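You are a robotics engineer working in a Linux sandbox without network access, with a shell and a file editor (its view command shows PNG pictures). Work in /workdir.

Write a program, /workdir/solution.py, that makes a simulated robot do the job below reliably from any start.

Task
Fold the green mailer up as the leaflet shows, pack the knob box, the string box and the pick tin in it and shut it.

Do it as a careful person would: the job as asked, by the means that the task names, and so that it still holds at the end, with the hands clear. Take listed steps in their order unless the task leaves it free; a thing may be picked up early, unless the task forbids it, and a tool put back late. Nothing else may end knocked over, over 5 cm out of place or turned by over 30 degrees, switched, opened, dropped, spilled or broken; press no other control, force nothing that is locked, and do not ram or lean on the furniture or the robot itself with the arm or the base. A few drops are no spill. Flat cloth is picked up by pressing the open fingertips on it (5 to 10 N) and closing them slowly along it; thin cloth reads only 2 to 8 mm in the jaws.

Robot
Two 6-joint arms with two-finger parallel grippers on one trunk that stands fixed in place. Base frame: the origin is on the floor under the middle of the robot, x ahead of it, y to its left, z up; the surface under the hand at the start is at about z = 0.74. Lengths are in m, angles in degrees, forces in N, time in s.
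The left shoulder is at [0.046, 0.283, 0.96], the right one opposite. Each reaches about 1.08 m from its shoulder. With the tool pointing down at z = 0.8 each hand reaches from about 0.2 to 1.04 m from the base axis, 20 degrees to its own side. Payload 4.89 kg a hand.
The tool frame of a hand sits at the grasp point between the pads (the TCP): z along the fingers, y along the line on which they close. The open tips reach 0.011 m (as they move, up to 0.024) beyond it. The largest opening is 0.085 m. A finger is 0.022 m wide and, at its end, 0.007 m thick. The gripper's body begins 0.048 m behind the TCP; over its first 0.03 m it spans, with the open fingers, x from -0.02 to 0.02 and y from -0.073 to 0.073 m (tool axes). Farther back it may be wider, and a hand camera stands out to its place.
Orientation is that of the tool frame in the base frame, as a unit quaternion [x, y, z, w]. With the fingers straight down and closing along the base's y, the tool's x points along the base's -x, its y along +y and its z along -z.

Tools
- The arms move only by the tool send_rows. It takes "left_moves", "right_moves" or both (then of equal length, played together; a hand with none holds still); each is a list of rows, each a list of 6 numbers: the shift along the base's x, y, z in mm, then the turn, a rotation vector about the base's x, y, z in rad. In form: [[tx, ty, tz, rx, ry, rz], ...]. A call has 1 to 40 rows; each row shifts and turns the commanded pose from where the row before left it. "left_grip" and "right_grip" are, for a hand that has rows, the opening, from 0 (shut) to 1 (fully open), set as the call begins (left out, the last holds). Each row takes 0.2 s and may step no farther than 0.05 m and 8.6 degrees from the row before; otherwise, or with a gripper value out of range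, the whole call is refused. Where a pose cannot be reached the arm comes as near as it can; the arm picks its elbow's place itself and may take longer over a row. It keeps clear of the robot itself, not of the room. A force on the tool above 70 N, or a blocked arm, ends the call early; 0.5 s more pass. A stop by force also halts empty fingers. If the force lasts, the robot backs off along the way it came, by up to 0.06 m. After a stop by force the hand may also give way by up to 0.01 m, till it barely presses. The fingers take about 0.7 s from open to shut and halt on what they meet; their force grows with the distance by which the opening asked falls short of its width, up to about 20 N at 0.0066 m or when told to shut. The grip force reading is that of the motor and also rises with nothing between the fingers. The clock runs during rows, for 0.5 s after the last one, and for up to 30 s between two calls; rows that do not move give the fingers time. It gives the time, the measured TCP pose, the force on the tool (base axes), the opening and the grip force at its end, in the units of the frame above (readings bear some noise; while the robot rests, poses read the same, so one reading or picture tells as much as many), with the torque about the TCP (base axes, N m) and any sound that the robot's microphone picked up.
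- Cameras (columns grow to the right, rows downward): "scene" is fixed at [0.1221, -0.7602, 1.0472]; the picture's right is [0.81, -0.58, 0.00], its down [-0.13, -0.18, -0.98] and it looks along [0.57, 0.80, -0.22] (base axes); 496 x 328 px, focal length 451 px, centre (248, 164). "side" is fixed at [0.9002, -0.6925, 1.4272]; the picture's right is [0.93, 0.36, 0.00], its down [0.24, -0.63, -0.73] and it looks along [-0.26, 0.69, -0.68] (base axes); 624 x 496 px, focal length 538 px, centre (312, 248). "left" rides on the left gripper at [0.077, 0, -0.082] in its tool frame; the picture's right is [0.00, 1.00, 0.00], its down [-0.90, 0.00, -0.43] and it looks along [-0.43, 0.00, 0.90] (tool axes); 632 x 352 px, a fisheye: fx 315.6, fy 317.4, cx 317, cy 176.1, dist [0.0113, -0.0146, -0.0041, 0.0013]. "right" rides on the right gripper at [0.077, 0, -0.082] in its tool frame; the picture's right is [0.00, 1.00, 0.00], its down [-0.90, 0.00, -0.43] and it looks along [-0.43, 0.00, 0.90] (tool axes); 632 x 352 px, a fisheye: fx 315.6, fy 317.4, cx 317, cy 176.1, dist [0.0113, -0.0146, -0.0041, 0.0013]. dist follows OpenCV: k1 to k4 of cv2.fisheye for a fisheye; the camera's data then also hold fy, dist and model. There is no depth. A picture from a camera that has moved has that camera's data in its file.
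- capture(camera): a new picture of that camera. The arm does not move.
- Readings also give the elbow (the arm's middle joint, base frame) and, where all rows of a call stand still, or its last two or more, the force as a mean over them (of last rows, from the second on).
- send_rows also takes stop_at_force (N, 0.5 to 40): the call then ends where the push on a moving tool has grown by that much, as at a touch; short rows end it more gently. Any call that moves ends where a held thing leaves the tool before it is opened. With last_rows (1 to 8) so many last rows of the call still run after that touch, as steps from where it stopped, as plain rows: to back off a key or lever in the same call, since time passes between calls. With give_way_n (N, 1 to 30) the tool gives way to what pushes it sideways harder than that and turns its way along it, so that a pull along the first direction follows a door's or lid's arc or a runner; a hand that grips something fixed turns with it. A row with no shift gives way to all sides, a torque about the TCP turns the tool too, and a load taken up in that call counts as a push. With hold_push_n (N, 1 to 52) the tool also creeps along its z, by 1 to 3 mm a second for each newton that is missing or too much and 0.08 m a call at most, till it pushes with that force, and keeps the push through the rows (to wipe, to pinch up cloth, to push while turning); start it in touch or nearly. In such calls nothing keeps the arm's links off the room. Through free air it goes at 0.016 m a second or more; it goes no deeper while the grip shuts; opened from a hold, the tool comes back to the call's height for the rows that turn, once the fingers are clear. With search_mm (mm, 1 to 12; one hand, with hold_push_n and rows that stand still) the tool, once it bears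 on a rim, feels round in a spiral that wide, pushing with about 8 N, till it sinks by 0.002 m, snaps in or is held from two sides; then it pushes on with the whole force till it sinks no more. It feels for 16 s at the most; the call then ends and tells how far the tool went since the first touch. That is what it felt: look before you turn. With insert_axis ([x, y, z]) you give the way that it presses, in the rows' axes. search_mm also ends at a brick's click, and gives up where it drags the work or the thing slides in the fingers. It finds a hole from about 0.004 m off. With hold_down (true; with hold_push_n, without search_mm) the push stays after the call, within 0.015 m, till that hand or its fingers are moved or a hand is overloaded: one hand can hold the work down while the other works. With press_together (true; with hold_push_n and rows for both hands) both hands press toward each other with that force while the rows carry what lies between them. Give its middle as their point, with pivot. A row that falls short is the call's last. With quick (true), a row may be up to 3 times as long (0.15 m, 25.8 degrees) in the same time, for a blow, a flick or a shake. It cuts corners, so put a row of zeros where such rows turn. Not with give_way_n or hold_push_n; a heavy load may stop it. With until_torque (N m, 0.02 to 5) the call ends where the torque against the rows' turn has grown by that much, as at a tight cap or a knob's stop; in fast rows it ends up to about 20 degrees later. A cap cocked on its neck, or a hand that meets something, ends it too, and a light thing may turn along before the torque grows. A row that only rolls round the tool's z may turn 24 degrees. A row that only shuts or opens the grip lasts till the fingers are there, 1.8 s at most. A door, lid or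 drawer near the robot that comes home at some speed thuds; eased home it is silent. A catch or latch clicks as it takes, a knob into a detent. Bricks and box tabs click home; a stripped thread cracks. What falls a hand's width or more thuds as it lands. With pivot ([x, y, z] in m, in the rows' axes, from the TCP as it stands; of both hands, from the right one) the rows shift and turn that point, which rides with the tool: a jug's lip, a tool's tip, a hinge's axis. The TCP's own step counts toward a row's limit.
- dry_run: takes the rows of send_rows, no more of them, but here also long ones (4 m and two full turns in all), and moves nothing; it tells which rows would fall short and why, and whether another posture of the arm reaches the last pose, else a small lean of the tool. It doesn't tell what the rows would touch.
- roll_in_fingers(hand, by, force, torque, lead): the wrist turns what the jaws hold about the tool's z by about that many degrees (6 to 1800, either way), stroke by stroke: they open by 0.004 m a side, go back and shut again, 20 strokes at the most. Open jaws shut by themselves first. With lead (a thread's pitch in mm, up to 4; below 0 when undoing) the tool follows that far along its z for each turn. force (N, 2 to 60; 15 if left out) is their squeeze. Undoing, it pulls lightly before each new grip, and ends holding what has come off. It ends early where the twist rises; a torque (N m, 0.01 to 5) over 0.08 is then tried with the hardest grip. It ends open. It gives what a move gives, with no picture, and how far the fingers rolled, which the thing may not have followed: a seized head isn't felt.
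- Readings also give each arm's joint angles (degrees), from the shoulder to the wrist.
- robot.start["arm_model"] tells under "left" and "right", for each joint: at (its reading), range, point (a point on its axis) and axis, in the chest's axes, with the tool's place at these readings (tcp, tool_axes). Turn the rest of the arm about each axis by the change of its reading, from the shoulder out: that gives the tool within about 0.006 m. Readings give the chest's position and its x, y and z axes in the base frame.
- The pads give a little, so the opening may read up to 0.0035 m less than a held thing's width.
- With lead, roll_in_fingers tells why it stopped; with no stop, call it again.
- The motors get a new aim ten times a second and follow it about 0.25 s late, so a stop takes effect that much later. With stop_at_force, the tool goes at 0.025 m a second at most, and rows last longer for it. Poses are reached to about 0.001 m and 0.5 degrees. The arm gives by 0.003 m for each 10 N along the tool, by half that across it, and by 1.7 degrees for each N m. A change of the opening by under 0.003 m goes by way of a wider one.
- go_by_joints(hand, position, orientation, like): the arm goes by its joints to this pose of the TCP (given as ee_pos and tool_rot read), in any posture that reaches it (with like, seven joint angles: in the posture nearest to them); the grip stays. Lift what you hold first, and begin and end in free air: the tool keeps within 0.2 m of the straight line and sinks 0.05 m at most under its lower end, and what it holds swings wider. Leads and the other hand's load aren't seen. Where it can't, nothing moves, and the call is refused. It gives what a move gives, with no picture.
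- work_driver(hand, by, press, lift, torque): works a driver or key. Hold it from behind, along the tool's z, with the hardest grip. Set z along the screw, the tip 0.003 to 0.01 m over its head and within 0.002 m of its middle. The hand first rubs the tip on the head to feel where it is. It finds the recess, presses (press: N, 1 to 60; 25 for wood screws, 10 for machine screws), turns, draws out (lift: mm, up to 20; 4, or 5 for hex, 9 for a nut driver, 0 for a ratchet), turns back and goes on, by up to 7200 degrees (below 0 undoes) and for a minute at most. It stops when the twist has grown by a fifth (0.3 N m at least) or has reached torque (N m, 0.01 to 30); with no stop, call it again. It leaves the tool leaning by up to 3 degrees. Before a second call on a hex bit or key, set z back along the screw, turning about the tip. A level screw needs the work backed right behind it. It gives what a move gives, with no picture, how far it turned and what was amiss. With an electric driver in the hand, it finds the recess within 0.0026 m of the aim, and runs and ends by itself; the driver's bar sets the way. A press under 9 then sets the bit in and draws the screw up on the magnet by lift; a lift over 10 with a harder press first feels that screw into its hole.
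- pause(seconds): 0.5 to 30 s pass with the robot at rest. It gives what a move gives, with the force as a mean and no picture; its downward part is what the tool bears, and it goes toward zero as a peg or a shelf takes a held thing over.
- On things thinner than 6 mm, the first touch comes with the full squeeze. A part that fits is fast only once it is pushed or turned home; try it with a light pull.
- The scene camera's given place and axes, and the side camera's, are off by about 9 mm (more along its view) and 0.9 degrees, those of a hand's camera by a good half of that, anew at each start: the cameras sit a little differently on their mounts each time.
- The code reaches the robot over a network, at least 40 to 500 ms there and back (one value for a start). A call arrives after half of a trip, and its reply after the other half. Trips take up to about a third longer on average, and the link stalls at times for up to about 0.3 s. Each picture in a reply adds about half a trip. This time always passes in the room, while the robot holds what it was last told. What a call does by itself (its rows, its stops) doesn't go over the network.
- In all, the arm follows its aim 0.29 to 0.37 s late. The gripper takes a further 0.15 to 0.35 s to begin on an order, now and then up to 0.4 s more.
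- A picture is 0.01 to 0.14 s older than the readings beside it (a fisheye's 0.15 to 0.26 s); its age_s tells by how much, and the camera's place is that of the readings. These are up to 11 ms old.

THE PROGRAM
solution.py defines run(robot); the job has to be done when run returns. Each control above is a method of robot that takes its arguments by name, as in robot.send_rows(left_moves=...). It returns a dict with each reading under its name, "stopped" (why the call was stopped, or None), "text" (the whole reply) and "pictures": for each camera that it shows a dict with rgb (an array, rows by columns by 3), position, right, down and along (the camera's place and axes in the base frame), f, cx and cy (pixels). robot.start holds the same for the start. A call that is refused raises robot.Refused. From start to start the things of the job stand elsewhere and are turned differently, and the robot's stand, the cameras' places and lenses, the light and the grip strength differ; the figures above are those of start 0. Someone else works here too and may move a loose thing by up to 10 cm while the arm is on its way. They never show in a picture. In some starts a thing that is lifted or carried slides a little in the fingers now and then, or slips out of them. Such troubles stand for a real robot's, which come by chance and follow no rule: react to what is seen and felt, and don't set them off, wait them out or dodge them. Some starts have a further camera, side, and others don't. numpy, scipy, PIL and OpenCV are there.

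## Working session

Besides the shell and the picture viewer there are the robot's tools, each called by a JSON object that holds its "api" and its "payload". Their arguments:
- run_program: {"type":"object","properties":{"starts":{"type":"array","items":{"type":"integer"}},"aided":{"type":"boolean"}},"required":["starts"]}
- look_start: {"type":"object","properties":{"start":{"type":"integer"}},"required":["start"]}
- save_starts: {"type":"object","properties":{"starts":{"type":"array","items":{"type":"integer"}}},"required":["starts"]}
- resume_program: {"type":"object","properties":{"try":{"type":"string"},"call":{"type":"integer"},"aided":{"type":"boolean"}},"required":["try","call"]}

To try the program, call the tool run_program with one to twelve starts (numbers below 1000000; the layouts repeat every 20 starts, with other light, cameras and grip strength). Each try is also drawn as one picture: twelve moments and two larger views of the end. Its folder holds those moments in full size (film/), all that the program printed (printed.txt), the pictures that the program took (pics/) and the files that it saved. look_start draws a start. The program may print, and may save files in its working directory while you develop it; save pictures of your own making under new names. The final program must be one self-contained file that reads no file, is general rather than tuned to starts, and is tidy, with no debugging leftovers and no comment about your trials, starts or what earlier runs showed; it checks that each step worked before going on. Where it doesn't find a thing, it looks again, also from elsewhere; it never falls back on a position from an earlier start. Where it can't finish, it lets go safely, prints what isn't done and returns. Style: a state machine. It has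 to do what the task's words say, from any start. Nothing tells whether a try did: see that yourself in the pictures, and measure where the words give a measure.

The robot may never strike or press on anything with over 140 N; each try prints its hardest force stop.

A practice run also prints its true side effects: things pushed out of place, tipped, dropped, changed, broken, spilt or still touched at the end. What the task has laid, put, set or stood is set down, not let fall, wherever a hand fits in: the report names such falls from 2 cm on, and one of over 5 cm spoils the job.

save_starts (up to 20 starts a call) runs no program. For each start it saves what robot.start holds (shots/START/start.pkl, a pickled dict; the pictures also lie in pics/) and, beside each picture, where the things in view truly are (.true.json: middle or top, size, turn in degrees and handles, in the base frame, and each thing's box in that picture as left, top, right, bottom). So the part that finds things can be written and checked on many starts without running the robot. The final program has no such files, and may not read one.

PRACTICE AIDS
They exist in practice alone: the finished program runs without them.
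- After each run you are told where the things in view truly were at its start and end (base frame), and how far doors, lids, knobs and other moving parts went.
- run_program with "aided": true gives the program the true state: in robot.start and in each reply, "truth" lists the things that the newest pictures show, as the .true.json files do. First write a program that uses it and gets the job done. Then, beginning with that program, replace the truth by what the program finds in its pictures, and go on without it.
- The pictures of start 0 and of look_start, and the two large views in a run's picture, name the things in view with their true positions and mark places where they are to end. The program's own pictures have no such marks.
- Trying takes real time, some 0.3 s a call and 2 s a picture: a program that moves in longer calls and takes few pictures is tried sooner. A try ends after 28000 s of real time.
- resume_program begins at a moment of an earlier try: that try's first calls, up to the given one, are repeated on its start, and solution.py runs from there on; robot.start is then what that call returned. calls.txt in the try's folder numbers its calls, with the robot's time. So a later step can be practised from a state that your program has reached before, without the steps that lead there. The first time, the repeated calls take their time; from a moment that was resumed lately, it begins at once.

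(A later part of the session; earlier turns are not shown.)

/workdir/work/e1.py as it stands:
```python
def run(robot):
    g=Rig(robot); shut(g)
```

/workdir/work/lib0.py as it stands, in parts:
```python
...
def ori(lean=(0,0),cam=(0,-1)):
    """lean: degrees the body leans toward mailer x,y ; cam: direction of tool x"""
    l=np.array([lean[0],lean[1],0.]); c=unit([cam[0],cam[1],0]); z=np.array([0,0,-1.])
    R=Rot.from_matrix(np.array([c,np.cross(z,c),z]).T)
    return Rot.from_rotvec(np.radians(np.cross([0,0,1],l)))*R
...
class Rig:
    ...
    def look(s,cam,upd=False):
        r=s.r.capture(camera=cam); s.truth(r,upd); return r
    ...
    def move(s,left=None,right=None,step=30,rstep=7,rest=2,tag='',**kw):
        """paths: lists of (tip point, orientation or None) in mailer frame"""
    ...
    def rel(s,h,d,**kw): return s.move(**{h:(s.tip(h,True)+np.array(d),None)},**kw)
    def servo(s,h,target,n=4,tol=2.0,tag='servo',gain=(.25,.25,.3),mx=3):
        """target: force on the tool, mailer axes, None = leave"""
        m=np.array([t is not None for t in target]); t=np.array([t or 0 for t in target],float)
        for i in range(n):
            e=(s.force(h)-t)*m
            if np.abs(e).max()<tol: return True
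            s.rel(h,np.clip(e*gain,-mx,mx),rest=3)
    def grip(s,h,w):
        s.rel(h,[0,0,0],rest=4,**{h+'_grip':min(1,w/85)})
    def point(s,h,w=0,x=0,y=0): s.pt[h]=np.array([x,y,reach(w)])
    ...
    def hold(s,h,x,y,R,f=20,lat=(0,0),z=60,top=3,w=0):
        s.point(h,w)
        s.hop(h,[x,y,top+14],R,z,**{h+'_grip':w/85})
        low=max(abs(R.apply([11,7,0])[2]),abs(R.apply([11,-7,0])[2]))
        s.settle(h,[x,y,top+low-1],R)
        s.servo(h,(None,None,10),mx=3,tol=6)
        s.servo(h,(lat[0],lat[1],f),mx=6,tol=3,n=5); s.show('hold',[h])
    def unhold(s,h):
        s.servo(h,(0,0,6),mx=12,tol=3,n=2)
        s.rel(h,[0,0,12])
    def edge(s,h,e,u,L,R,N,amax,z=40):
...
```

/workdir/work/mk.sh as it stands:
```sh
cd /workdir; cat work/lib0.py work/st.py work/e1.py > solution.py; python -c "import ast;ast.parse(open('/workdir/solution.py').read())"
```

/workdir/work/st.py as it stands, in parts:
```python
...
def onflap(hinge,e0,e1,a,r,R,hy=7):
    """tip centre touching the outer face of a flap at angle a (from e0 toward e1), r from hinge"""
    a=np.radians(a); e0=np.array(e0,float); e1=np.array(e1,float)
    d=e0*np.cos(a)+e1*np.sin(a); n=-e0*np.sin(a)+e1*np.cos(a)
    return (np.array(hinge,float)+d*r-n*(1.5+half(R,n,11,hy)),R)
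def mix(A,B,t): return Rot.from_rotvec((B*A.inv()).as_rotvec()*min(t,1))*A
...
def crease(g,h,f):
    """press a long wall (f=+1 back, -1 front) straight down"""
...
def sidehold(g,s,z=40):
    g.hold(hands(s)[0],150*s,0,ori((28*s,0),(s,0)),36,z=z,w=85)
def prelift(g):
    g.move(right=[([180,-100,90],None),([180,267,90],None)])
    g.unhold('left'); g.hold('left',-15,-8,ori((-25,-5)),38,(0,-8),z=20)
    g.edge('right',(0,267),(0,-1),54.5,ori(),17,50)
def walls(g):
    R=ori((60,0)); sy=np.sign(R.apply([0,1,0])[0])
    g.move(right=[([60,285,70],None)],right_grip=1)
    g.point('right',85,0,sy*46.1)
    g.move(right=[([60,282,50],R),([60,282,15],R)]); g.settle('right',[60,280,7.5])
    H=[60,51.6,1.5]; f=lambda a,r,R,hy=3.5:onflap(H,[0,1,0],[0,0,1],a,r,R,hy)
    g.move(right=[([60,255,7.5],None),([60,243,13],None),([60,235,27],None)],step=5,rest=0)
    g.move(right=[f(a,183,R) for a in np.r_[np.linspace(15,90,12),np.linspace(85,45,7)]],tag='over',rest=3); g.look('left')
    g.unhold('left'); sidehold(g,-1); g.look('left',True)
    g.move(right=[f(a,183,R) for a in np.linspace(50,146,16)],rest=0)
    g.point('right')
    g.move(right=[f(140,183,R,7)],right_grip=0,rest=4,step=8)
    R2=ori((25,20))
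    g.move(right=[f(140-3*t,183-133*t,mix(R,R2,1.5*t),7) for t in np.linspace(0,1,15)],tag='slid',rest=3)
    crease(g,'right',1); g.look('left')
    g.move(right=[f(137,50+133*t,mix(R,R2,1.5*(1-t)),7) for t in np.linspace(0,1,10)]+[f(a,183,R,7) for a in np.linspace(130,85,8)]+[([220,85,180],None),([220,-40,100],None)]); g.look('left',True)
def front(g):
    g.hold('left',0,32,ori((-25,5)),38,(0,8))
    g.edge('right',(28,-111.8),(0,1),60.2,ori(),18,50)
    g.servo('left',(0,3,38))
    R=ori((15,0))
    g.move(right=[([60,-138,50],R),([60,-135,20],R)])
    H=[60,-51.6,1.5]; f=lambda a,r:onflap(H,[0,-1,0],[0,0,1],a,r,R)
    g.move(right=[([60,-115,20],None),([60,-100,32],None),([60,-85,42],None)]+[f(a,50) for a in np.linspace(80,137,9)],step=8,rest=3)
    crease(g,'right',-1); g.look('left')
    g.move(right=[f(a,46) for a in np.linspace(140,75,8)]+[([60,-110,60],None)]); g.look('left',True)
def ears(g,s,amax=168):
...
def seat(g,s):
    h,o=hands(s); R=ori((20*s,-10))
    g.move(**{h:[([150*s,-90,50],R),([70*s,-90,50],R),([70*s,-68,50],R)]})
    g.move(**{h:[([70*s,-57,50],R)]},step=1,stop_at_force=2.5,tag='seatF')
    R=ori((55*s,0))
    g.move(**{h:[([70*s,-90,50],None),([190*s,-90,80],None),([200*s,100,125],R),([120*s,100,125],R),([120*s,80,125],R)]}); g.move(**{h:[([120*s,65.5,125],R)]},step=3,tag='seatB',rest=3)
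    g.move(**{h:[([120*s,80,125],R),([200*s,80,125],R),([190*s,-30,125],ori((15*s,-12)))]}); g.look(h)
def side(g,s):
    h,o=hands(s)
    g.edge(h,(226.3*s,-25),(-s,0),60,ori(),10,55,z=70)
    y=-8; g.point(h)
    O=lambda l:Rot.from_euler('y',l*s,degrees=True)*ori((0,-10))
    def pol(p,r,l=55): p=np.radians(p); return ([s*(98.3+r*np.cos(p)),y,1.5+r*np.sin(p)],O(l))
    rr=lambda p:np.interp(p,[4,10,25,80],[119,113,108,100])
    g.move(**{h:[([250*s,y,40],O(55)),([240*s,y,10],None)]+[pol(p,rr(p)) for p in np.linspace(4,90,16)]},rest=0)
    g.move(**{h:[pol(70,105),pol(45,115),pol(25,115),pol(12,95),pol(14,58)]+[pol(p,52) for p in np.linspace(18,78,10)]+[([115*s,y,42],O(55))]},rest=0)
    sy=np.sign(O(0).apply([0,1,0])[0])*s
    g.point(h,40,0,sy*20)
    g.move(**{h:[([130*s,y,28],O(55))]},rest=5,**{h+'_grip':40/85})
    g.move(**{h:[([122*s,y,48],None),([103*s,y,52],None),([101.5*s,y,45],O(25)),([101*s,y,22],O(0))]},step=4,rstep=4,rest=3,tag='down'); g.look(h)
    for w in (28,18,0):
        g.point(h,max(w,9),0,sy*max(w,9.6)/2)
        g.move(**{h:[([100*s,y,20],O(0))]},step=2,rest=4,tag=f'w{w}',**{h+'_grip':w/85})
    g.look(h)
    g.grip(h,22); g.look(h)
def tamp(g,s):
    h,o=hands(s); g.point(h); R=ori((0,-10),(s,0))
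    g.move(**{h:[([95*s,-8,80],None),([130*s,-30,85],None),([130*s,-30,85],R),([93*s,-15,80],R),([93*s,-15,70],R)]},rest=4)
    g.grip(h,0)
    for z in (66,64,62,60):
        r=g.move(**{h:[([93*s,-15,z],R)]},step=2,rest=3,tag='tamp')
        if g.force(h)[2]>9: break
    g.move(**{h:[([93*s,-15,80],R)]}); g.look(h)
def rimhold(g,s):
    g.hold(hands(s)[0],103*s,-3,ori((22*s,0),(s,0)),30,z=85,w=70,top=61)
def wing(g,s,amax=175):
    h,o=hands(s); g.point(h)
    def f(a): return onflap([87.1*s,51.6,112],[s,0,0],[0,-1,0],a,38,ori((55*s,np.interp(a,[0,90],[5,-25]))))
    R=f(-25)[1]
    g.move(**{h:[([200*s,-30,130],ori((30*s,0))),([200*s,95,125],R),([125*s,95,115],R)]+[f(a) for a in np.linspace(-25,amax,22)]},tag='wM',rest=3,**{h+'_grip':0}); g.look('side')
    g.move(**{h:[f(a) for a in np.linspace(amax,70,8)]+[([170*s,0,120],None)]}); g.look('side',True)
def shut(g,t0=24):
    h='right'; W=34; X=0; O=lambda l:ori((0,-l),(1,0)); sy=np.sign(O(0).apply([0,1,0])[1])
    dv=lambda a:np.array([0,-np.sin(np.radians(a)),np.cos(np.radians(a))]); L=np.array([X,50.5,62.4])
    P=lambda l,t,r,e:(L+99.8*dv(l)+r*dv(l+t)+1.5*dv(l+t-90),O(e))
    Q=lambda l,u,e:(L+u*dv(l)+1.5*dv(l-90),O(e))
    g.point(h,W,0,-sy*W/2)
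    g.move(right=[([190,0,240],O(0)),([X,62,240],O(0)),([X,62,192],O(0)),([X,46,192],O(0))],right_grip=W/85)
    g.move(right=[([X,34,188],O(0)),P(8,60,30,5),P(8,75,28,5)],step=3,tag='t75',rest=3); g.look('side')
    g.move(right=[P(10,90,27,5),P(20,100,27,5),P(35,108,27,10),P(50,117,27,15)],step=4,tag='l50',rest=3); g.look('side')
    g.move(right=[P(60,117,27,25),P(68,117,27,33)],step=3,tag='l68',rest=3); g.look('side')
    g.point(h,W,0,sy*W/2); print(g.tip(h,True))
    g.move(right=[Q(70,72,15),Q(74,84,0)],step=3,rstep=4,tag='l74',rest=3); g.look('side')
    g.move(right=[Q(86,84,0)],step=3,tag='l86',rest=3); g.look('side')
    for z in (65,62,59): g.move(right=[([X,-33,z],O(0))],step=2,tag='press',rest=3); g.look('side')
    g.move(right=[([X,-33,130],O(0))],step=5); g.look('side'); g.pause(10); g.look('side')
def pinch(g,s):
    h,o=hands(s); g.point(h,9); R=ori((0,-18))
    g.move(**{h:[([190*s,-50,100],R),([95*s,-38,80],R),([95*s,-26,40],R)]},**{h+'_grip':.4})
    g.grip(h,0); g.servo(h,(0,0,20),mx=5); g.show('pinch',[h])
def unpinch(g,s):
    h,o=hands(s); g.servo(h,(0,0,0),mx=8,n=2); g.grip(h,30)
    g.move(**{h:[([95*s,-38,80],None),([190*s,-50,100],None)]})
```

{"api": "resume_program", "payload": {"try": "029_start14", "call": 255, "aided": true}}

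```text
start 14: the program ran to its end; ended at 655 s after 21 calls; force stops 0; side effects: parts box left side is still touched; parts box left roll is still touched; picture: runs/031_start14/film.png
truly, at the start (base frame, m): green mailer middle [0.493, -0.163, 0.741], turned -82.0 degrees; knob box middle [0.46, 0.192, 0.751], turned -141.0 degrees; green mailer inside top [0.497, -0.163, 0.743], turned -82.0 degrees; string box middle [0.725, 0.044, 0.749], turned 26.0 degrees; pick tin middle [0.621, 0.091, 0.748], turned 115.0 degrees; green mailer right back ear middle [0.589, -0.268, 0.741], turned to 0.0 degrees (shut 90.0, open 0.0); green mailer right wall top middle [0.516, -0.324, 0.741], turned to -0.0 degrees (shut 90.0, open 0.0); green mailer right outer wall middle [0.511, -0.291, 0.741], turned to -0.0 degrees (shut 90.0, open 0.0); green mailer right lid wing middle [0.669, -0.248, 0.741], turned to 0.0 degrees (shut 90.0, open 0.0); green mailer right inner wall middle [0.521, -0.357, 0.741], turned to -0.0 degrees (shut 90.0, open 0.0); green mailer back wall middle [0.574, -0.151, 0.741], turned to -0.0 degrees (shut 90.0, open 0.0); green mailer right front ear middle [0.43, -0.291, 0.741], turned to -0.0 degrees (shut 90.0, open 0.0); green mailer lid middle [0.653, -0.14, 0.741], turned to -0.0 degrees (shut 90.0, open 0.0); saddle bridge middle [0.61, 0.283, 0.747], turned -87.0 degrees; tailpiece middle [0.61, 0.22, 0.746], turned -93.0 degrees; dome knob middle [0.71, 0.283, 0.749], turned -90.0 degrees
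truly, at the end (base frame, m): green mailer middle [0.487, -0.165, 0.742], turned -85.0 degrees; knob box middle [0.463, 0.168, 0.751], turned -141.0 degrees; string box middle [0.725, 0.044, 0.749], turned 26.0 degrees; pick tin middle [0.621, 0.091, 0.748], turned 115.0 degrees; green mailer left wall top middle [0.478, -0.07, 0.802], turned to 89.0 degrees (shut 90.0, open 0.0); green mailer left lid wing middle [0.475, -0.078, 0.813], turned to 88.9 degrees (shut 90.0, open 0.0); green mailer tuck flap middle [0.429, -0.17, 0.866], turned to 21.3 degrees (shut 90.0, open 0.0); green mailer left outer wall middle [0.478, -0.067, 0.772], turned to 90.4 degrees (shut 90.0, open 0.0); green mailer left inner wall middle [0.479, -0.074, 0.773], turned to 90.3 degrees (shut 90.0, open 0.0); green mailer lid middle [0.496, -0.163, 0.831], turned to 54.2 degrees (shut 90.0, open 0.0); green mailer front wall middle [0.437, -0.169, 0.772], turned to 91.2 degrees (shut 90.0, open 0.0); green mailer right lid wing middle [0.492, -0.251, 0.813], turned to 91.7 degrees (shut 90.0, open 0.0); green mailer back wall middle [0.538, -0.16, 0.773], turned to 91.3 degrees (shut 90.0, open 0.0); green mailer right wall top middle [0.496, -0.259, 0.803], turned to 93.4 degrees (shut 90.0, open 0.0); green mailer right inner wall middle [0.496, -0.255, 0.773], turned to 85.9 degrees (shut 90.0, open 0.0); green mailer right outer wall middle [0.497, -0.263, 0.773], turned to 89.6 degrees (shut 90.0, open 0.0)
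truly, parts that move: green mailer right back ear turns from 90 (shut) to 0 (open) degrees: 0 at the start, 0 to 0 on the way, 0 at the end; green mailer right wall top turns from 90 (shut) to 0 (open) degrees: -0 at the start, -0 to 94.8 on the way, 93.4 at the end; green mailer right outer wall turns from 90 (shut) to 0 (open) degrees: -0 at the start, -0 to 90.3 on the way, 89.6 at the end; green mailer right lid wing turns from 90 (shut) to 0 (open) degrees: 0 at the start, 0 to 167.2 on the way, 91.7 at the end; green mailer right inner wall turns from 90 (shut) to 0 (open) degrees: -0 at the start, -0 to 86.6 on the way, 85.9 at the end; green mailer back wall turns from 90 (shut) to 0 (open) degrees: -0 at the start, -0 to 91.3 on the way, 91.3 at the end; green mailer right front ear turns from 90 (shut) to 0 (open) degrees: -0 at the start, -0 to -0 on the way, -0 at the end; green mailer lid turns from 90 (shut) to 0 (open) degrees: -0 at the start, -3 to 87.4 on the way, 54.2 at the end
  T M[0. 0. 1.] yaw -84.0 tilt 0 F=91.1 B=87.6 LID=-1.4 lW=88.7 rW=91.8 lBE=90.0 lO=90.4 rO=89.6 lT=88.9 rT=93.5 lI=90.4
3 t75  R[  0.7   8.  169.1] F[0.  0.6 4.1] w34.6
  T M[0. 0. 1.] yaw -85.0 tilt 0 B=91.3 LID=18.2 TF=34.1
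5 l50  R[  2.  -32.9 101.8] F[-1.   0.6  2.2] w34.6
  T M[0.1 1.  1. ] yaw -85.0 tilt 0 LID=66.4 TF=25.5
7 l68  R[  1.7 -41.4  74.4] F[0.5 0.6 1.7] w34.6
  T  LID=83.9
[  0.  -12.7  91.3]
9 l74  R[  1.9 -29.7  88.7] F[-0.1 -0.1  0.8] w34.6
  T  LID=72.3
11 l86  R[  2.7 -33.3  72.1] F[-0.5  0.6  1.6] w34.9
  T  LID=83.1
13 press  R[  2.4 -32.1  67.4] F[-0.5 -0.8  1.9] w34.2
  T  LID=86.1
15 press  R[  2.4 -32.5  65.6] F[-1.6 -0.5  6.4] w34.7
  T  LID=87.3 TF=23.2
17 press  R[  2.3 -31.8  65. ] F[ 0.9  1.  11.8] w35.1
  T  TF=21.3
  T M[1.1 0.9 2. ] yaw -85.0 tilt 0 LID=54.2
21 pause L[-99.7  -0.8  51.9] F[-0.9 -1.8 29.7] w72.5 R[  2.9 -33.2 130.8] F[ 0. -0.  0.] w34.6
  T
```

```bash
cd /workdir; python - <<'EOF'
p='work/st.py'; s=open(p).read()
s=s.replace("""    g.point(h,W,0,-sy*W/2)
    g.move(right=[([190,0,240],O(0)),([X,62,240],O(0)),([X,62,192],O(0)),([X,46,192],O(0))],right_grip=W/85)
    g.move(right=[([X,34,188],O(0)),P(8,60,30,5),P(8,75,28,5)],step=3,tag='t75',rest=3); g.look('side')
""","""    g.point(h,12,0,sy*6)
    g.move(right=[([190,0,240],O(0)),([X,44,240],O(0)),([X,44,188],O(0))],right_grip=.5); g.grip(h,12)
    g.move(right=[P(3,40,35,0),P(6,60,39,14),P(8,80,39,36),P(8,92,39,48)],step=3,tag='fork',rest=3); g.look('side')
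    g.move(right=[P(6,70,39,24),P(3,48,39,0)],step=5); g.rel(h,[0,0,50],right_grip=W/85); g.look('side')
    g.point(h,W,0,-sy*W/2)
    g.move(right=[([X,40,230],O(0)),P(0,30,27,0),P(4,55,27,0),P(8,75,27,5)],step=3,tag='t75',rest=3); g.look('side')
""")
open(p,'w').write(s)
EOF
sh work/mk.sh
```

```text
(no output)
```

{"api": "resume_program", "payload": {"try": "029_start14", "call": 255, "aided": true}}

```text
start 14: the program ran to its end; ended at 676 s after 28 calls; force stops 0; side effects: parts box left side is still touched; parts box left roll is still touched; picture: runs/032_start14/film.png
truly, at the start (base frame, m): green mailer middle [0.493, -0.163, 0.741], turned -82.0 degrees; knob box middle [0.46, 0.192, 0.751], turned -141.0 degrees; green mailer inside top [0.497, -0.163, 0.743], turned -82.0 degrees; string box middle [0.725, 0.044, 0.749], turned 26.0 degrees; pick tin middle [0.621, 0.091, 0.748], turned 115.0 degrees; green mailer right back ear middle [0.589, -0.268, 0.741], turned to 0.0 degrees (shut 90.0, open 0.0); green mailer right wall top middle [0.516, -0.324, 0.741], turned to -0.0 degrees (shut 90.0, open 0.0); green mailer right outer wall middle [0.511, -0.291, 0.741], turned to -0.0 degrees (shut 90.0, open 0.0); green mailer right lid wing middle [0.669, -0.248, 0.741], turned to 0.0 degrees (shut 90.0, open 0.0); green mailer right inner wall middle [0.521, -0.357, 0.741], turned to -0.0 degrees (shut 90.0, open 0.0); green mailer back wall middle [0.574, -0.151, 0.741], turned to -0.0 degrees (shut 90.0, open 0.0); green mailer right front ear middle [0.43, -0.291, 0.741], turned to -0.0 degrees (shut 90.0, open 0.0); green mailer lid middle [0.653, -0.14, 0.741], turned to -0.0 degrees (shut 90.0,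 open 0.0); saddle bridge middle [0.61, 0.283, 0.747], turned -87.0 degrees; tailpiece middle [0.61, 0.22, 0.746], turned -93.0 degrees; dome knob middle [0.71, 0.283, 0.749], turned -90.0 degrees
truly, at the end (base frame, m): green mailer middle [0.489, -0.165, 0.741], turned -84.0 degrees; knob box middle [0.463, 0.168, 0.751], turned -141.0 degrees; string box middle [0.725, 0.044, 0.749], turned 26.0 degrees; pick tin middle [0.621, 0.091, 0.748], turned 115.0 degrees; green mailer left wall top middle [0.479, -0.071, 0.803], turned to 89.0 degrees (shut 90.0, open 0.0); green mailer left lid wing middle [0.476, -0.078, 0.813], turned to 88.9 degrees (shut 90.0, open 0.0); green mailer tuck flap middle [0.431, -0.171, 0.857], turned to 41.3 degrees (shut 90.0, open 0.0); green mailer left outer wall middle [0.478, -0.067, 0.772], turned to 90.4 degrees (shut 90.0, open 0.0); green mailer lid middle [0.498, -0.164, 0.831], turned to 53.3 degrees (shut 90.0, open 0.0); green mailer front wall middle [0.438, -0.17, 0.772], turned to 91.2 degrees (shut 90.0, open 0.0); green mailer right lid wing middle [0.494, -0.251, 0.813], turned to 91.7 degrees (shut 90.0, open 0.0); green mailer back wall middle [0.539, -0.16, 0.772], turned to 91.3 degrees (shut 90.0, open 0.0); green mailer right wall top middle [0.499, -0.26, 0.802], turned to 93.3 degrees (shut 90.0, open 0.0); green mailer right front ear middle [0.47, -0.263, 0.77], turned to 89.5 degrees (shut 90.0, open 0.0); green mailer right inner wall middle [0.498, -0.256, 0.772], turned to 86.1 degrees (shut 90.0, open 0.0); green mailer right outer wall middle [0.499, -0.263, 0.772], turned to 89.6 degrees (shut 90.0, open 0.0)
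truly, parts that move: green mailer right back ear turns from 90 (shut) to 0 (open) degrees: 0 at the start, 0 to 0 on the way, 0 at the end; green mailer right wall top turns from 90 (shut) to 0 (open) degrees: -0 at the start, -0 to 93.5 on the way, 93.3 at the end; green mailer right outer wall turns from 90 (shut) to 0 (open) degrees: -0 at the start, -0 to 89.6 on the way, 89.6 at the end; green mailer right lid wing turns from 90 (shut) to 0 (open) degrees: 0 at the start, 0 to 91.8 on the way, 91.7 at the end; green mailer right inner wall turns from 90 (shut) to 0 (open) degrees: -0 at the start, -0 to 86.1 on the way, 86.1 at the end; green mailer back wall turns from 90 (shut) to 0 (open) degrees: -0 at the start, -0 to 91.3 on the way, 91.3 at the end; green mailer right front ear turns from 90 (shut) to 0 (open) degrees: -0 at the start, -0 to 89.5 on the way, 89.5 at the end; green mailer lid turns from 90 (shut) to 0 (open) degrees: -0 at the start, -1.4 to 86.7 on the way, 53.3 at the end
  T M[0. 0. 1.] yaw -84.0 tilt 0 F=91.1 B=87.6 LID=-1.4 lW=88.7 rW=91.8 rFE=89.5 lBE=90.0 lO=90.4 lT=88.9 rT=93.5 lI=90.4
4 fork  R[ -0.5  -3.6 163.2] F[ 0.6 -3.6 12.5] w14.9
  T M[1.1 0.9 1. ] yaw -85.0 tilt 0 B=91.3 LID=13.2 TF=65.7
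  T M[1.1 0.9 2. ] yaw -85.0 tilt 0 LID=1.3 TF=29.3
10 t75  R[  0.3  11.2 169.9] F[ 1.1 -0.1  5. ] w33.9
  T M[1.1 0.9 1. ] yaw -84.0 tilt 0 LID=13.0 TF=51.5
12 l50  R[  0.2 -34.6 101.6] F[-2.4 -4.4  4.2] w34.8
  T M[1.2 1.9 1. ] yaw -84.0 tilt 0 B=86.4 LID=59.3 TF=95.8
14 l68  R[  1.6 -43.9  76.2] F[ 1.2 -7.4  6.4] w34.8
  T  LID=77.7 TF=80.1
[  0.  -12.7  91.3]
16 l74  R[  0.3 -29.8  89.2] F[-0.3  0.5  1.3] w34.0
  T M[1.3 2.9 1. ] yaw -84.0 tilt 0 LID=71.2 TF=52.5
18 l86  R[  1.9 -33.7  72.2] F[ 0.3 -0.3  1.5] w34.0
  T  LID=83.0
20 press  R[  1.1 -33.4  67.8] F[ 0.7 -0.7  2.3] w34.0
  T  LID=85.9 TF=52.0
22 press  R[  0.8 -31.8  66.5] F[1.  0.4 7.4] w34.4
  T  LID=86.4 TF=44.9
24 press  R[  1.  -29.7  65.5] F[ 1.2  2.5 11.6] w35.4
  T  TF=40.0
  T  B=91.3 LID=53.3 TF=41.3
28 pause L[-99.2  -0.3  51.8] F[-0.9  0.1 27.8] w72.5 R[  2.  -32.6 130.4] F[-0.  -0.1  0.1] w34.0
  T
```

```bash
cd /workdir; python - <<'EOF'
p='work/st.py'; s=open(p).read()
i=s.index('def prelift'); j=s.index('def front')
s=s[:i]+'''def prelift(g):
    g.move(right=[([180,-100,90],None),([180,267,90],None)])
    g.unhold('left'); g.hold('left',-25,140,ori((-25,-5)),38,(0,-8),z=20)
    R=ori()
    g.edge('right',(0,267),(0,-1),54.5,R,17,50)
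    g.servo('left',(0,-2,38))
    f=lambda a,r:onflap([0,212.3,1.5],[0,1,0],[0,0,1],a,r,R)
    g.move(right=[([0,286,45],R),([0,284,17],R),([0,270,17],R),([0,256,29],R),([0,242,37],R),f(92,38)],step=6,rest=3,tag='tf'); g.look('left')
    g.move(right=[([0,270,38],R)],step=8); g.look('left')
    g.unhold('left'); g.hold('left',-15,-8,ori((-25,-12)),38,(0,-2),z=20); g.look('left',True)
def walls(g):
    R=ori(); H=np.array([0,51.6,1.5])
    def lift(a):
        return (H+Rot.from_euler('x',a,degrees=True).apply([0,168,36])+[0,11,0],R)
    g.move(right=[lift(0)]+[lift(a) for a in np.linspace(5,80,16)],step=8,tag='lift',rest=3); g.look('left')
    g.move(right=[lift(a) for a in np.linspace(75,38,8)]); g.rel('right',[0,45,15],step=8); g.look('left')
    g.unhold('left'); sidehold(g,-1); g.look('left',True)
    R1=ori((10,10)); R2=ori((10,24))
    f=lambda a,r,R:onflap(H+[20,0,0],[0,1,0],[0,0,1],a,r,R)
    c=lambda a:(H+[20,161*np.cos(np.radians(a))+9,161*np.sin(np.radians(a))-22],R1)
    g.move(right=[([20,230,120],R1),c(22)]+[c(a) for a in np.linspace(30,80,8)]+[f(a,138,R1) for a in np.linspace(88,143,9)],tag='over',rest=3); g.look('left')
    g.move(right=[f(143-6*t,138-88*t,mix(R1,R2,1.5*t)) for t in np.linspace(0,1,12)],tag='slid',rest=3)
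    crease(g,'right',1); g.look('left')
    g.move(right=[f(137,50+88*t,mix(R1,R2,1.5*(1-t))) for t in np.linspace(0,1,8)]+[f(a,138,R1) for a in np.linspace(130,80,8)]+[([20,95,235],None),([200,60,235],None),([220,-40,100],None)]); g.look('left',True)
'''+s[j:]
i=s.index('def shut'); j=s.index("    g.point(h,W,0,sy*W/2); print")
s=s[:i]+'''def shut(g):
    h='right'; W=34; X=0; O=lambda l:ori((0,-l),(1,0)); sy=np.sign(O(0).apply([0,1,0])[1])
    dv=lambda a:np.array([0,-np.sin(np.radians(a)),np.cos(np.radians(a))]); L=np.array([X,50.5,62.4])
    P=lambda l,t,r,e:onflap(L+99.8*dv(l),[0,0,1],[0,-1,0],l+t,r,O(e),3.5)
    Q=lambda l,u,e:(L+u*dv(l)+1.5*dv(l-90),O(e))
    g.point(h,W,0,-sy*(W/2+3.5))
    g.move(right=[([190,0,240],O(0)),([X,45,240],O(0)),P(-4,25,32,0),P(0,47,32,0)],right_grip=W/85)
    g.move(right=[P(4,70,32,0),P(8,90,32,5)],step=3,tag='t90',rest=3); g.look('side')
    g.move(right=[P(20,95,32,5),P(35,103,32,10),P(48,119,31,18)],step=4,tag='l50',rest=3); g.look('side')
    g.move(right=[P(58,119,31,28),P(66,119,31,35)],step=3,tag='l68',rest=3); g.look('side')
'''+s[j:]
s=s.replace("    g.grip(h,22); g.look(h)\n","    g.grip(h,22); g.look(h); tamp(g,s)\n")
open(p,'w').write(s)
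EOF
cat > work/e1.py <<'EOF'
def run(robot):
    g=Rig(robot)
    front(g); prelift(g); walls(g); ears(g,1)
    sidehold(g,1,60); g.unhold('left'); g.look('right',True); ears(g,-1); seat(g,-1)
    g.move(left=[([-35,-30,90],ori((-8,-24)))])
    g.hold('left',-35,-8,ori((-8,-18)),35,(-4,0),z=66); g.unhold('right'); g.look('right',True)
    side(g,1)
    g.unhold('left')
    g.move(left=[([-35,-15,66],ori((-8,-24))),([-35,-30,90],None),([-200,-30,90],ori())])
    g.move(right=[([150,-30,90],ori((8,-24))),([32,-30,90],None)])
    g.hold('right',32,-8,ori((8,-18)),35,(4,0),z=66); g.look('left',True)
    side(g,-1)
    g.unhold('right'); g.move(left=[([-220,-60,120],ori())],right=[([32,-15,66],ori((8,-24))),([32,-30,90],None),([220,-60,120],ori())]); g.look('side',True)
    pinch(g,-1); g.look('side',True); wing(g,1)
    pinch(g,1); unpinch(g,-1); g.look('side',True); wing(g,-1,180)
    g.move(left=[([-190,-20,110],ori((-25,0),(-1,0)))]); rimhold(g,-1); unpinch(g,1); g.look('side',True)
    shut(g)
EOF
sh work/mk.sh
```

```text
(no output)
```

{"api": "run_program", "payload": {"starts": [14], "aided": true}}

```text
start 14: the program ran to its end; ended at 696 s after 290 calls; force stops 0; side effects: parts box left side is still touched; parts box left roll is still touched; picture: runs/033_start14/film.png
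truly, at the start (base frame, m): green mailer middle [0.493, -0.163, 0.741], turned -82.0 degrees; knob box middle [0.46, 0.192, 0.751], turned -141.0 degrees; green mailer inside top [0.497, -0.163, 0.743], turned -82.0 degrees; string box middle [0.725, 0.044, 0.749], turned 26.0 degrees; pick tin middle [0.621, 0.091, 0.748], turned 115.0 degrees; green mailer right back ear middle [0.589, -0.268, 0.741], turned to 0.0 degrees (shut 90.0, open 0.0); green mailer right wall top middle [0.516, -0.324, 0.741], turned to -0.0 degrees (shut 90.0, open 0.0); green mailer right outer wall middle [0.511, -0.291, 0.741], turned to -0.0 degrees (shut 90.0, open 0.0); green mailer right lid wing middle [0.669, -0.248, 0.741], turned to 0.0 degrees (shut 90.0, open 0.0); green mailer right inner wall middle [0.521, -0.357, 0.741], turned to -0.0 degrees (shut 90.0, open 0.0); green mailer back wall middle [0.574, -0.151, 0.741], turned to -0.0 degrees (shut 90.0, open 0.0); green mailer right front ear middle [0.43, -0.291, 0.741], turned to -0.0 degrees (shut 90.0, open 0.0); green mailer lid middle [0.653, -0.14, 0.741], turned to -0.0 degrees (shut 90.0, open 0.0); saddle bridge middle [0.61, 0.283, 0.747], turned -87.0 degrees; tailpiece middle [0.61, 0.22, 0.746], turned -93.0 degrees; dome knob middle [0.71, 0.283, 0.749], turned -90.0 degrees
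truly, at the end (base frame, m): green mailer middle [0.493, -0.16, 0.742], turned -82.0 degrees; knob box middle [0.465, 0.169, 0.751], turned -141.0 degrees; string box middle [0.725, 0.044, 0.749], turned 26.0 degrees; pick tin middle [0.621, 0.091, 0.748], turned 115.0 degrees; green mailer left wall top middle [0.48, -0.067, 0.803], turned to 86.4 degrees (shut 90.0, open 0.0); green mailer left lid wing middle [0.482, -0.075, 0.778], turned to 93.2 degrees (shut 90.0, open 0.0); green mailer left outer wall middle [0.479, -0.063, 0.772], turned to 90.4 degrees (shut 90.0, open 0.0); green mailer left inner wall middle [0.48, -0.07, 0.773], turned to 92.9 degrees (shut 90.0, open 0.0); green mailer lid middle [0.493, -0.16, 0.801], turned to 91.3 degrees (shut 90.0, open 0.0); green mailer front wall middle [0.441, -0.167, 0.772], turned to 89.1 degrees (shut 90.0, open 0.0); green mailer tuck flap middle [0.444, -0.167, 0.771], turned to 88.3 degrees (shut 90.0, open 0.0); green mailer back wall middle [0.543, -0.153, 0.772], turned to 91.3 degrees (shut 90.0, open 0.0); green mailer right wall top middle [0.506, -0.255, 0.803], turned to 90.6 degrees (shut 90.0, open 0.0); green mailer right lid wing middle [0.506, -0.245, 0.779], turned to 92.8 degrees (shut 90.0, open 0.0); green mailer right front ear middle [0.477, -0.259, 0.771], turned to 89.4 degrees (shut 90.0, open 0.0); green mailer right inner wall middle [0.505, -0.251, 0.773], turned to 88.7 degrees (shut 90.0, open 0.0)
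truly, parts that move: green mailer right back ear turns from 90 (shut) to 0 (open) degrees: 0 at the start, -62.3 to 161.1 on the way, 89.4 at the end; green mailer right wall top turns from 90 (shut) to 0 (open) degrees: -0 at the start, -0 to 98.2 on the way, 90.6 at the end; green mailer right outer wall turns from 90 (shut) to 0 (open) degrees: -0 at the start, -0.2 to 90.3 on the way, 89.5 at the end; green mailer right lid wing turns from 90 (shut) to 0 (open) degrees: 0 at the start, 0 to 169.4 on the way, 92.8 at the end; green mailer right inner wall turns from 90 (shut) to 0 (open) degrees: -0 at the start, -0 to 108.7 on the way, 88.7 at the end; green mailer back wall turns from 90 (shut) to 0 (open) degrees: -0 at the start, -0.1 to 157.9 on the way, 91.3 at the end; green mailer right front ear turns from 90 (shut) to 0 (open) degrees: -0 at the start, -75.5 to 166.3 on the way, 89.4 at the end; green mailer lid turns from 90 (shut) to 0 (open) degrees: -0 at the start, -12.9 to 91.4 on the way, 91.3 at the end
5 rI=90.8
190 hold  R[31.1 -8.3  5.6] F[ 2.2 -2.9 34.5] w0.0
  T  LID=0.9
201 edge L[-230.   -24.    -0.1] F[-10.1   0.7   1.5] w0.0 
202 arc L[-202.6  -24.1   48.5] F[-3.8 -0.8  2.8] w0.0 
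207 down L[-100.5   -7.8   22.4] F[0.7 0.1 1. ] w39.8 
  T M[1.1 0.9 1. ] yaw -82.0 tilt 0 lFE=89.4 lO=88.7 lT=97.8 lI=46.6
210 restore  R[32.6 -7.6  5.5] F[ 4.3 -2.4 36.2] w0.0
211 w28again L[-100.4   -8.    18.9] F[1.6 0.4 0.4] w28.3 
213 restore  R[32.3 -7.6  5.7] F[-0.2 -0.8 37.6] w0.0
214 w18again L[-100.3   -8.8   20.1] F[0.1 0.2 0.1] w18.4 
215 w0 L[-99.6  -9.1  19.6] F[ 2.2 -1.2  0.2] w9.3 
  T M[0.1 1.  1. ] yaw -82.0 tilt 0 lO=90.0 lT=70.2 lI=109.9
  T  lT=76.4 lI=102.7
221 tamp L[-92.7 -15.4  66.3] F[ 0.   0.  -0.2] w0.1 
222 tamp L[-92.5 -15.5  65.2] F[-0.2 -0.5  2.5] w0.1  heard: click
223 tamp L[-92.9 -15.5  64.9] F[-0.1 -1.3  6.2] w0.1 
224 tamp L[-92.9 -15.4  64.4] F[ 0.4 -1.8  8. ] w0.1 
  T  lT=85.4 lI=93.9
  T M[0. 0. 1.] yaw -82.0 tilt 0 
237 pinch L[-96.2 -26.3  41. ] F[ 0.2 -1.  21.7] w9.3 
  T M[0. 0. 2.] yaw -82.0 tilt 0 LID=-0.0 lI=95.0
239 wM  R[ 50.1  35.9 110.9] F[ 0.8 -1.2 -0.3] w0.0
  T M[0.1 1.  3. ] yaw -82.0 tilt 1 LID=-3.0 TF=44.3 rW=169.0 lT=86.2 lI=94.2
  T M[0. 0. 2.] yaw -82.0 tilt 0 B=90.4 rW=93.0
248 pinch  R[ 95.6 -26.9  38.8] F[-1.  -0.3 20. ] w9.6
  T  LID=-1.3 rT=90.2 rI=90.3
254 wM L[-48.7  39.  111.5] F[-0.7 -0.9 -0.2] w0.2 
  T M[1.1 0.9 3. ] yaw -82.0 tilt 1 LID=-3.4 lW=169.1 lBE=89.4 rBE=89.8 rT=90.9 rI=89.6
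  T M[0. 0. 2.] yaw -82.0 tilt 0 B=88.7 lW=93.3 lO=89.5
265 hold L[-102.6   -3.    59.8] F[-0.6 -2.4 27.7] w72.7 
  T M[0. 0. 1.] yaw -82.0 tilt 0 LID=-1.3 lFE=90.0 lBE=90.0 lO=90.4 lI=93.0
272 t90  R[  0.4   3.4 158.4] F[ 1.3 -0.6  4.7] w34.7
  T M[0.1 1.  1. ] yaw -82.0 tilt 0 B=90.8 LID=10.4 TF=85.0
274 l50  R[ -0.6 -36.8 100.5] F[-1.8 -4.3  4.5] w34.7
  T  LID=48.4 TF=110.7
276 l68  R[ -0.2 -43.9  69.9] F[ 0.  -1.3  2.5] w34.4
  T  LID=65.0 TF=111.4
[ -0.  -11.8  93.2]
278 l74  R[ -1.9 -29.9  86.6] F[0.5 0.8 1.4] w33.9
  T  LID=72.7 TF=103.5
280 l86  R[  0.6 -33.2  68.6] F[-1.2  0.3  2.2] w33.9
  T  F=89.3 LID=85.5 TF=93.9
282 press  R[ -1.  -33.5  63.7] F[ 1.2 -0.1  1.3] w33.5
  T  LID=88.8 TF=90.8
284 press  R[ -1.1 -33.9  60.4] F[0.5 0.9 1.8] w33.8
  T  LID=91.1 TF=88.4
286 press  R[ -1.  -31.4  59.3] F[-0.2 -0.3  5.9] w34.4
  T M[0.3 2.  1. ] yaw -82.0 tilt 0 
  T M[0.3 2.  2. ] yaw -82.0 tilt 0 B=91.3
290 pause L[-103.    -1.1   58.9] F[-0.5 -0.8 25.8] w72.7 R[ -1.  -33.1 127.5] F[-0.  -0.   0.1] w33.7
  T
```

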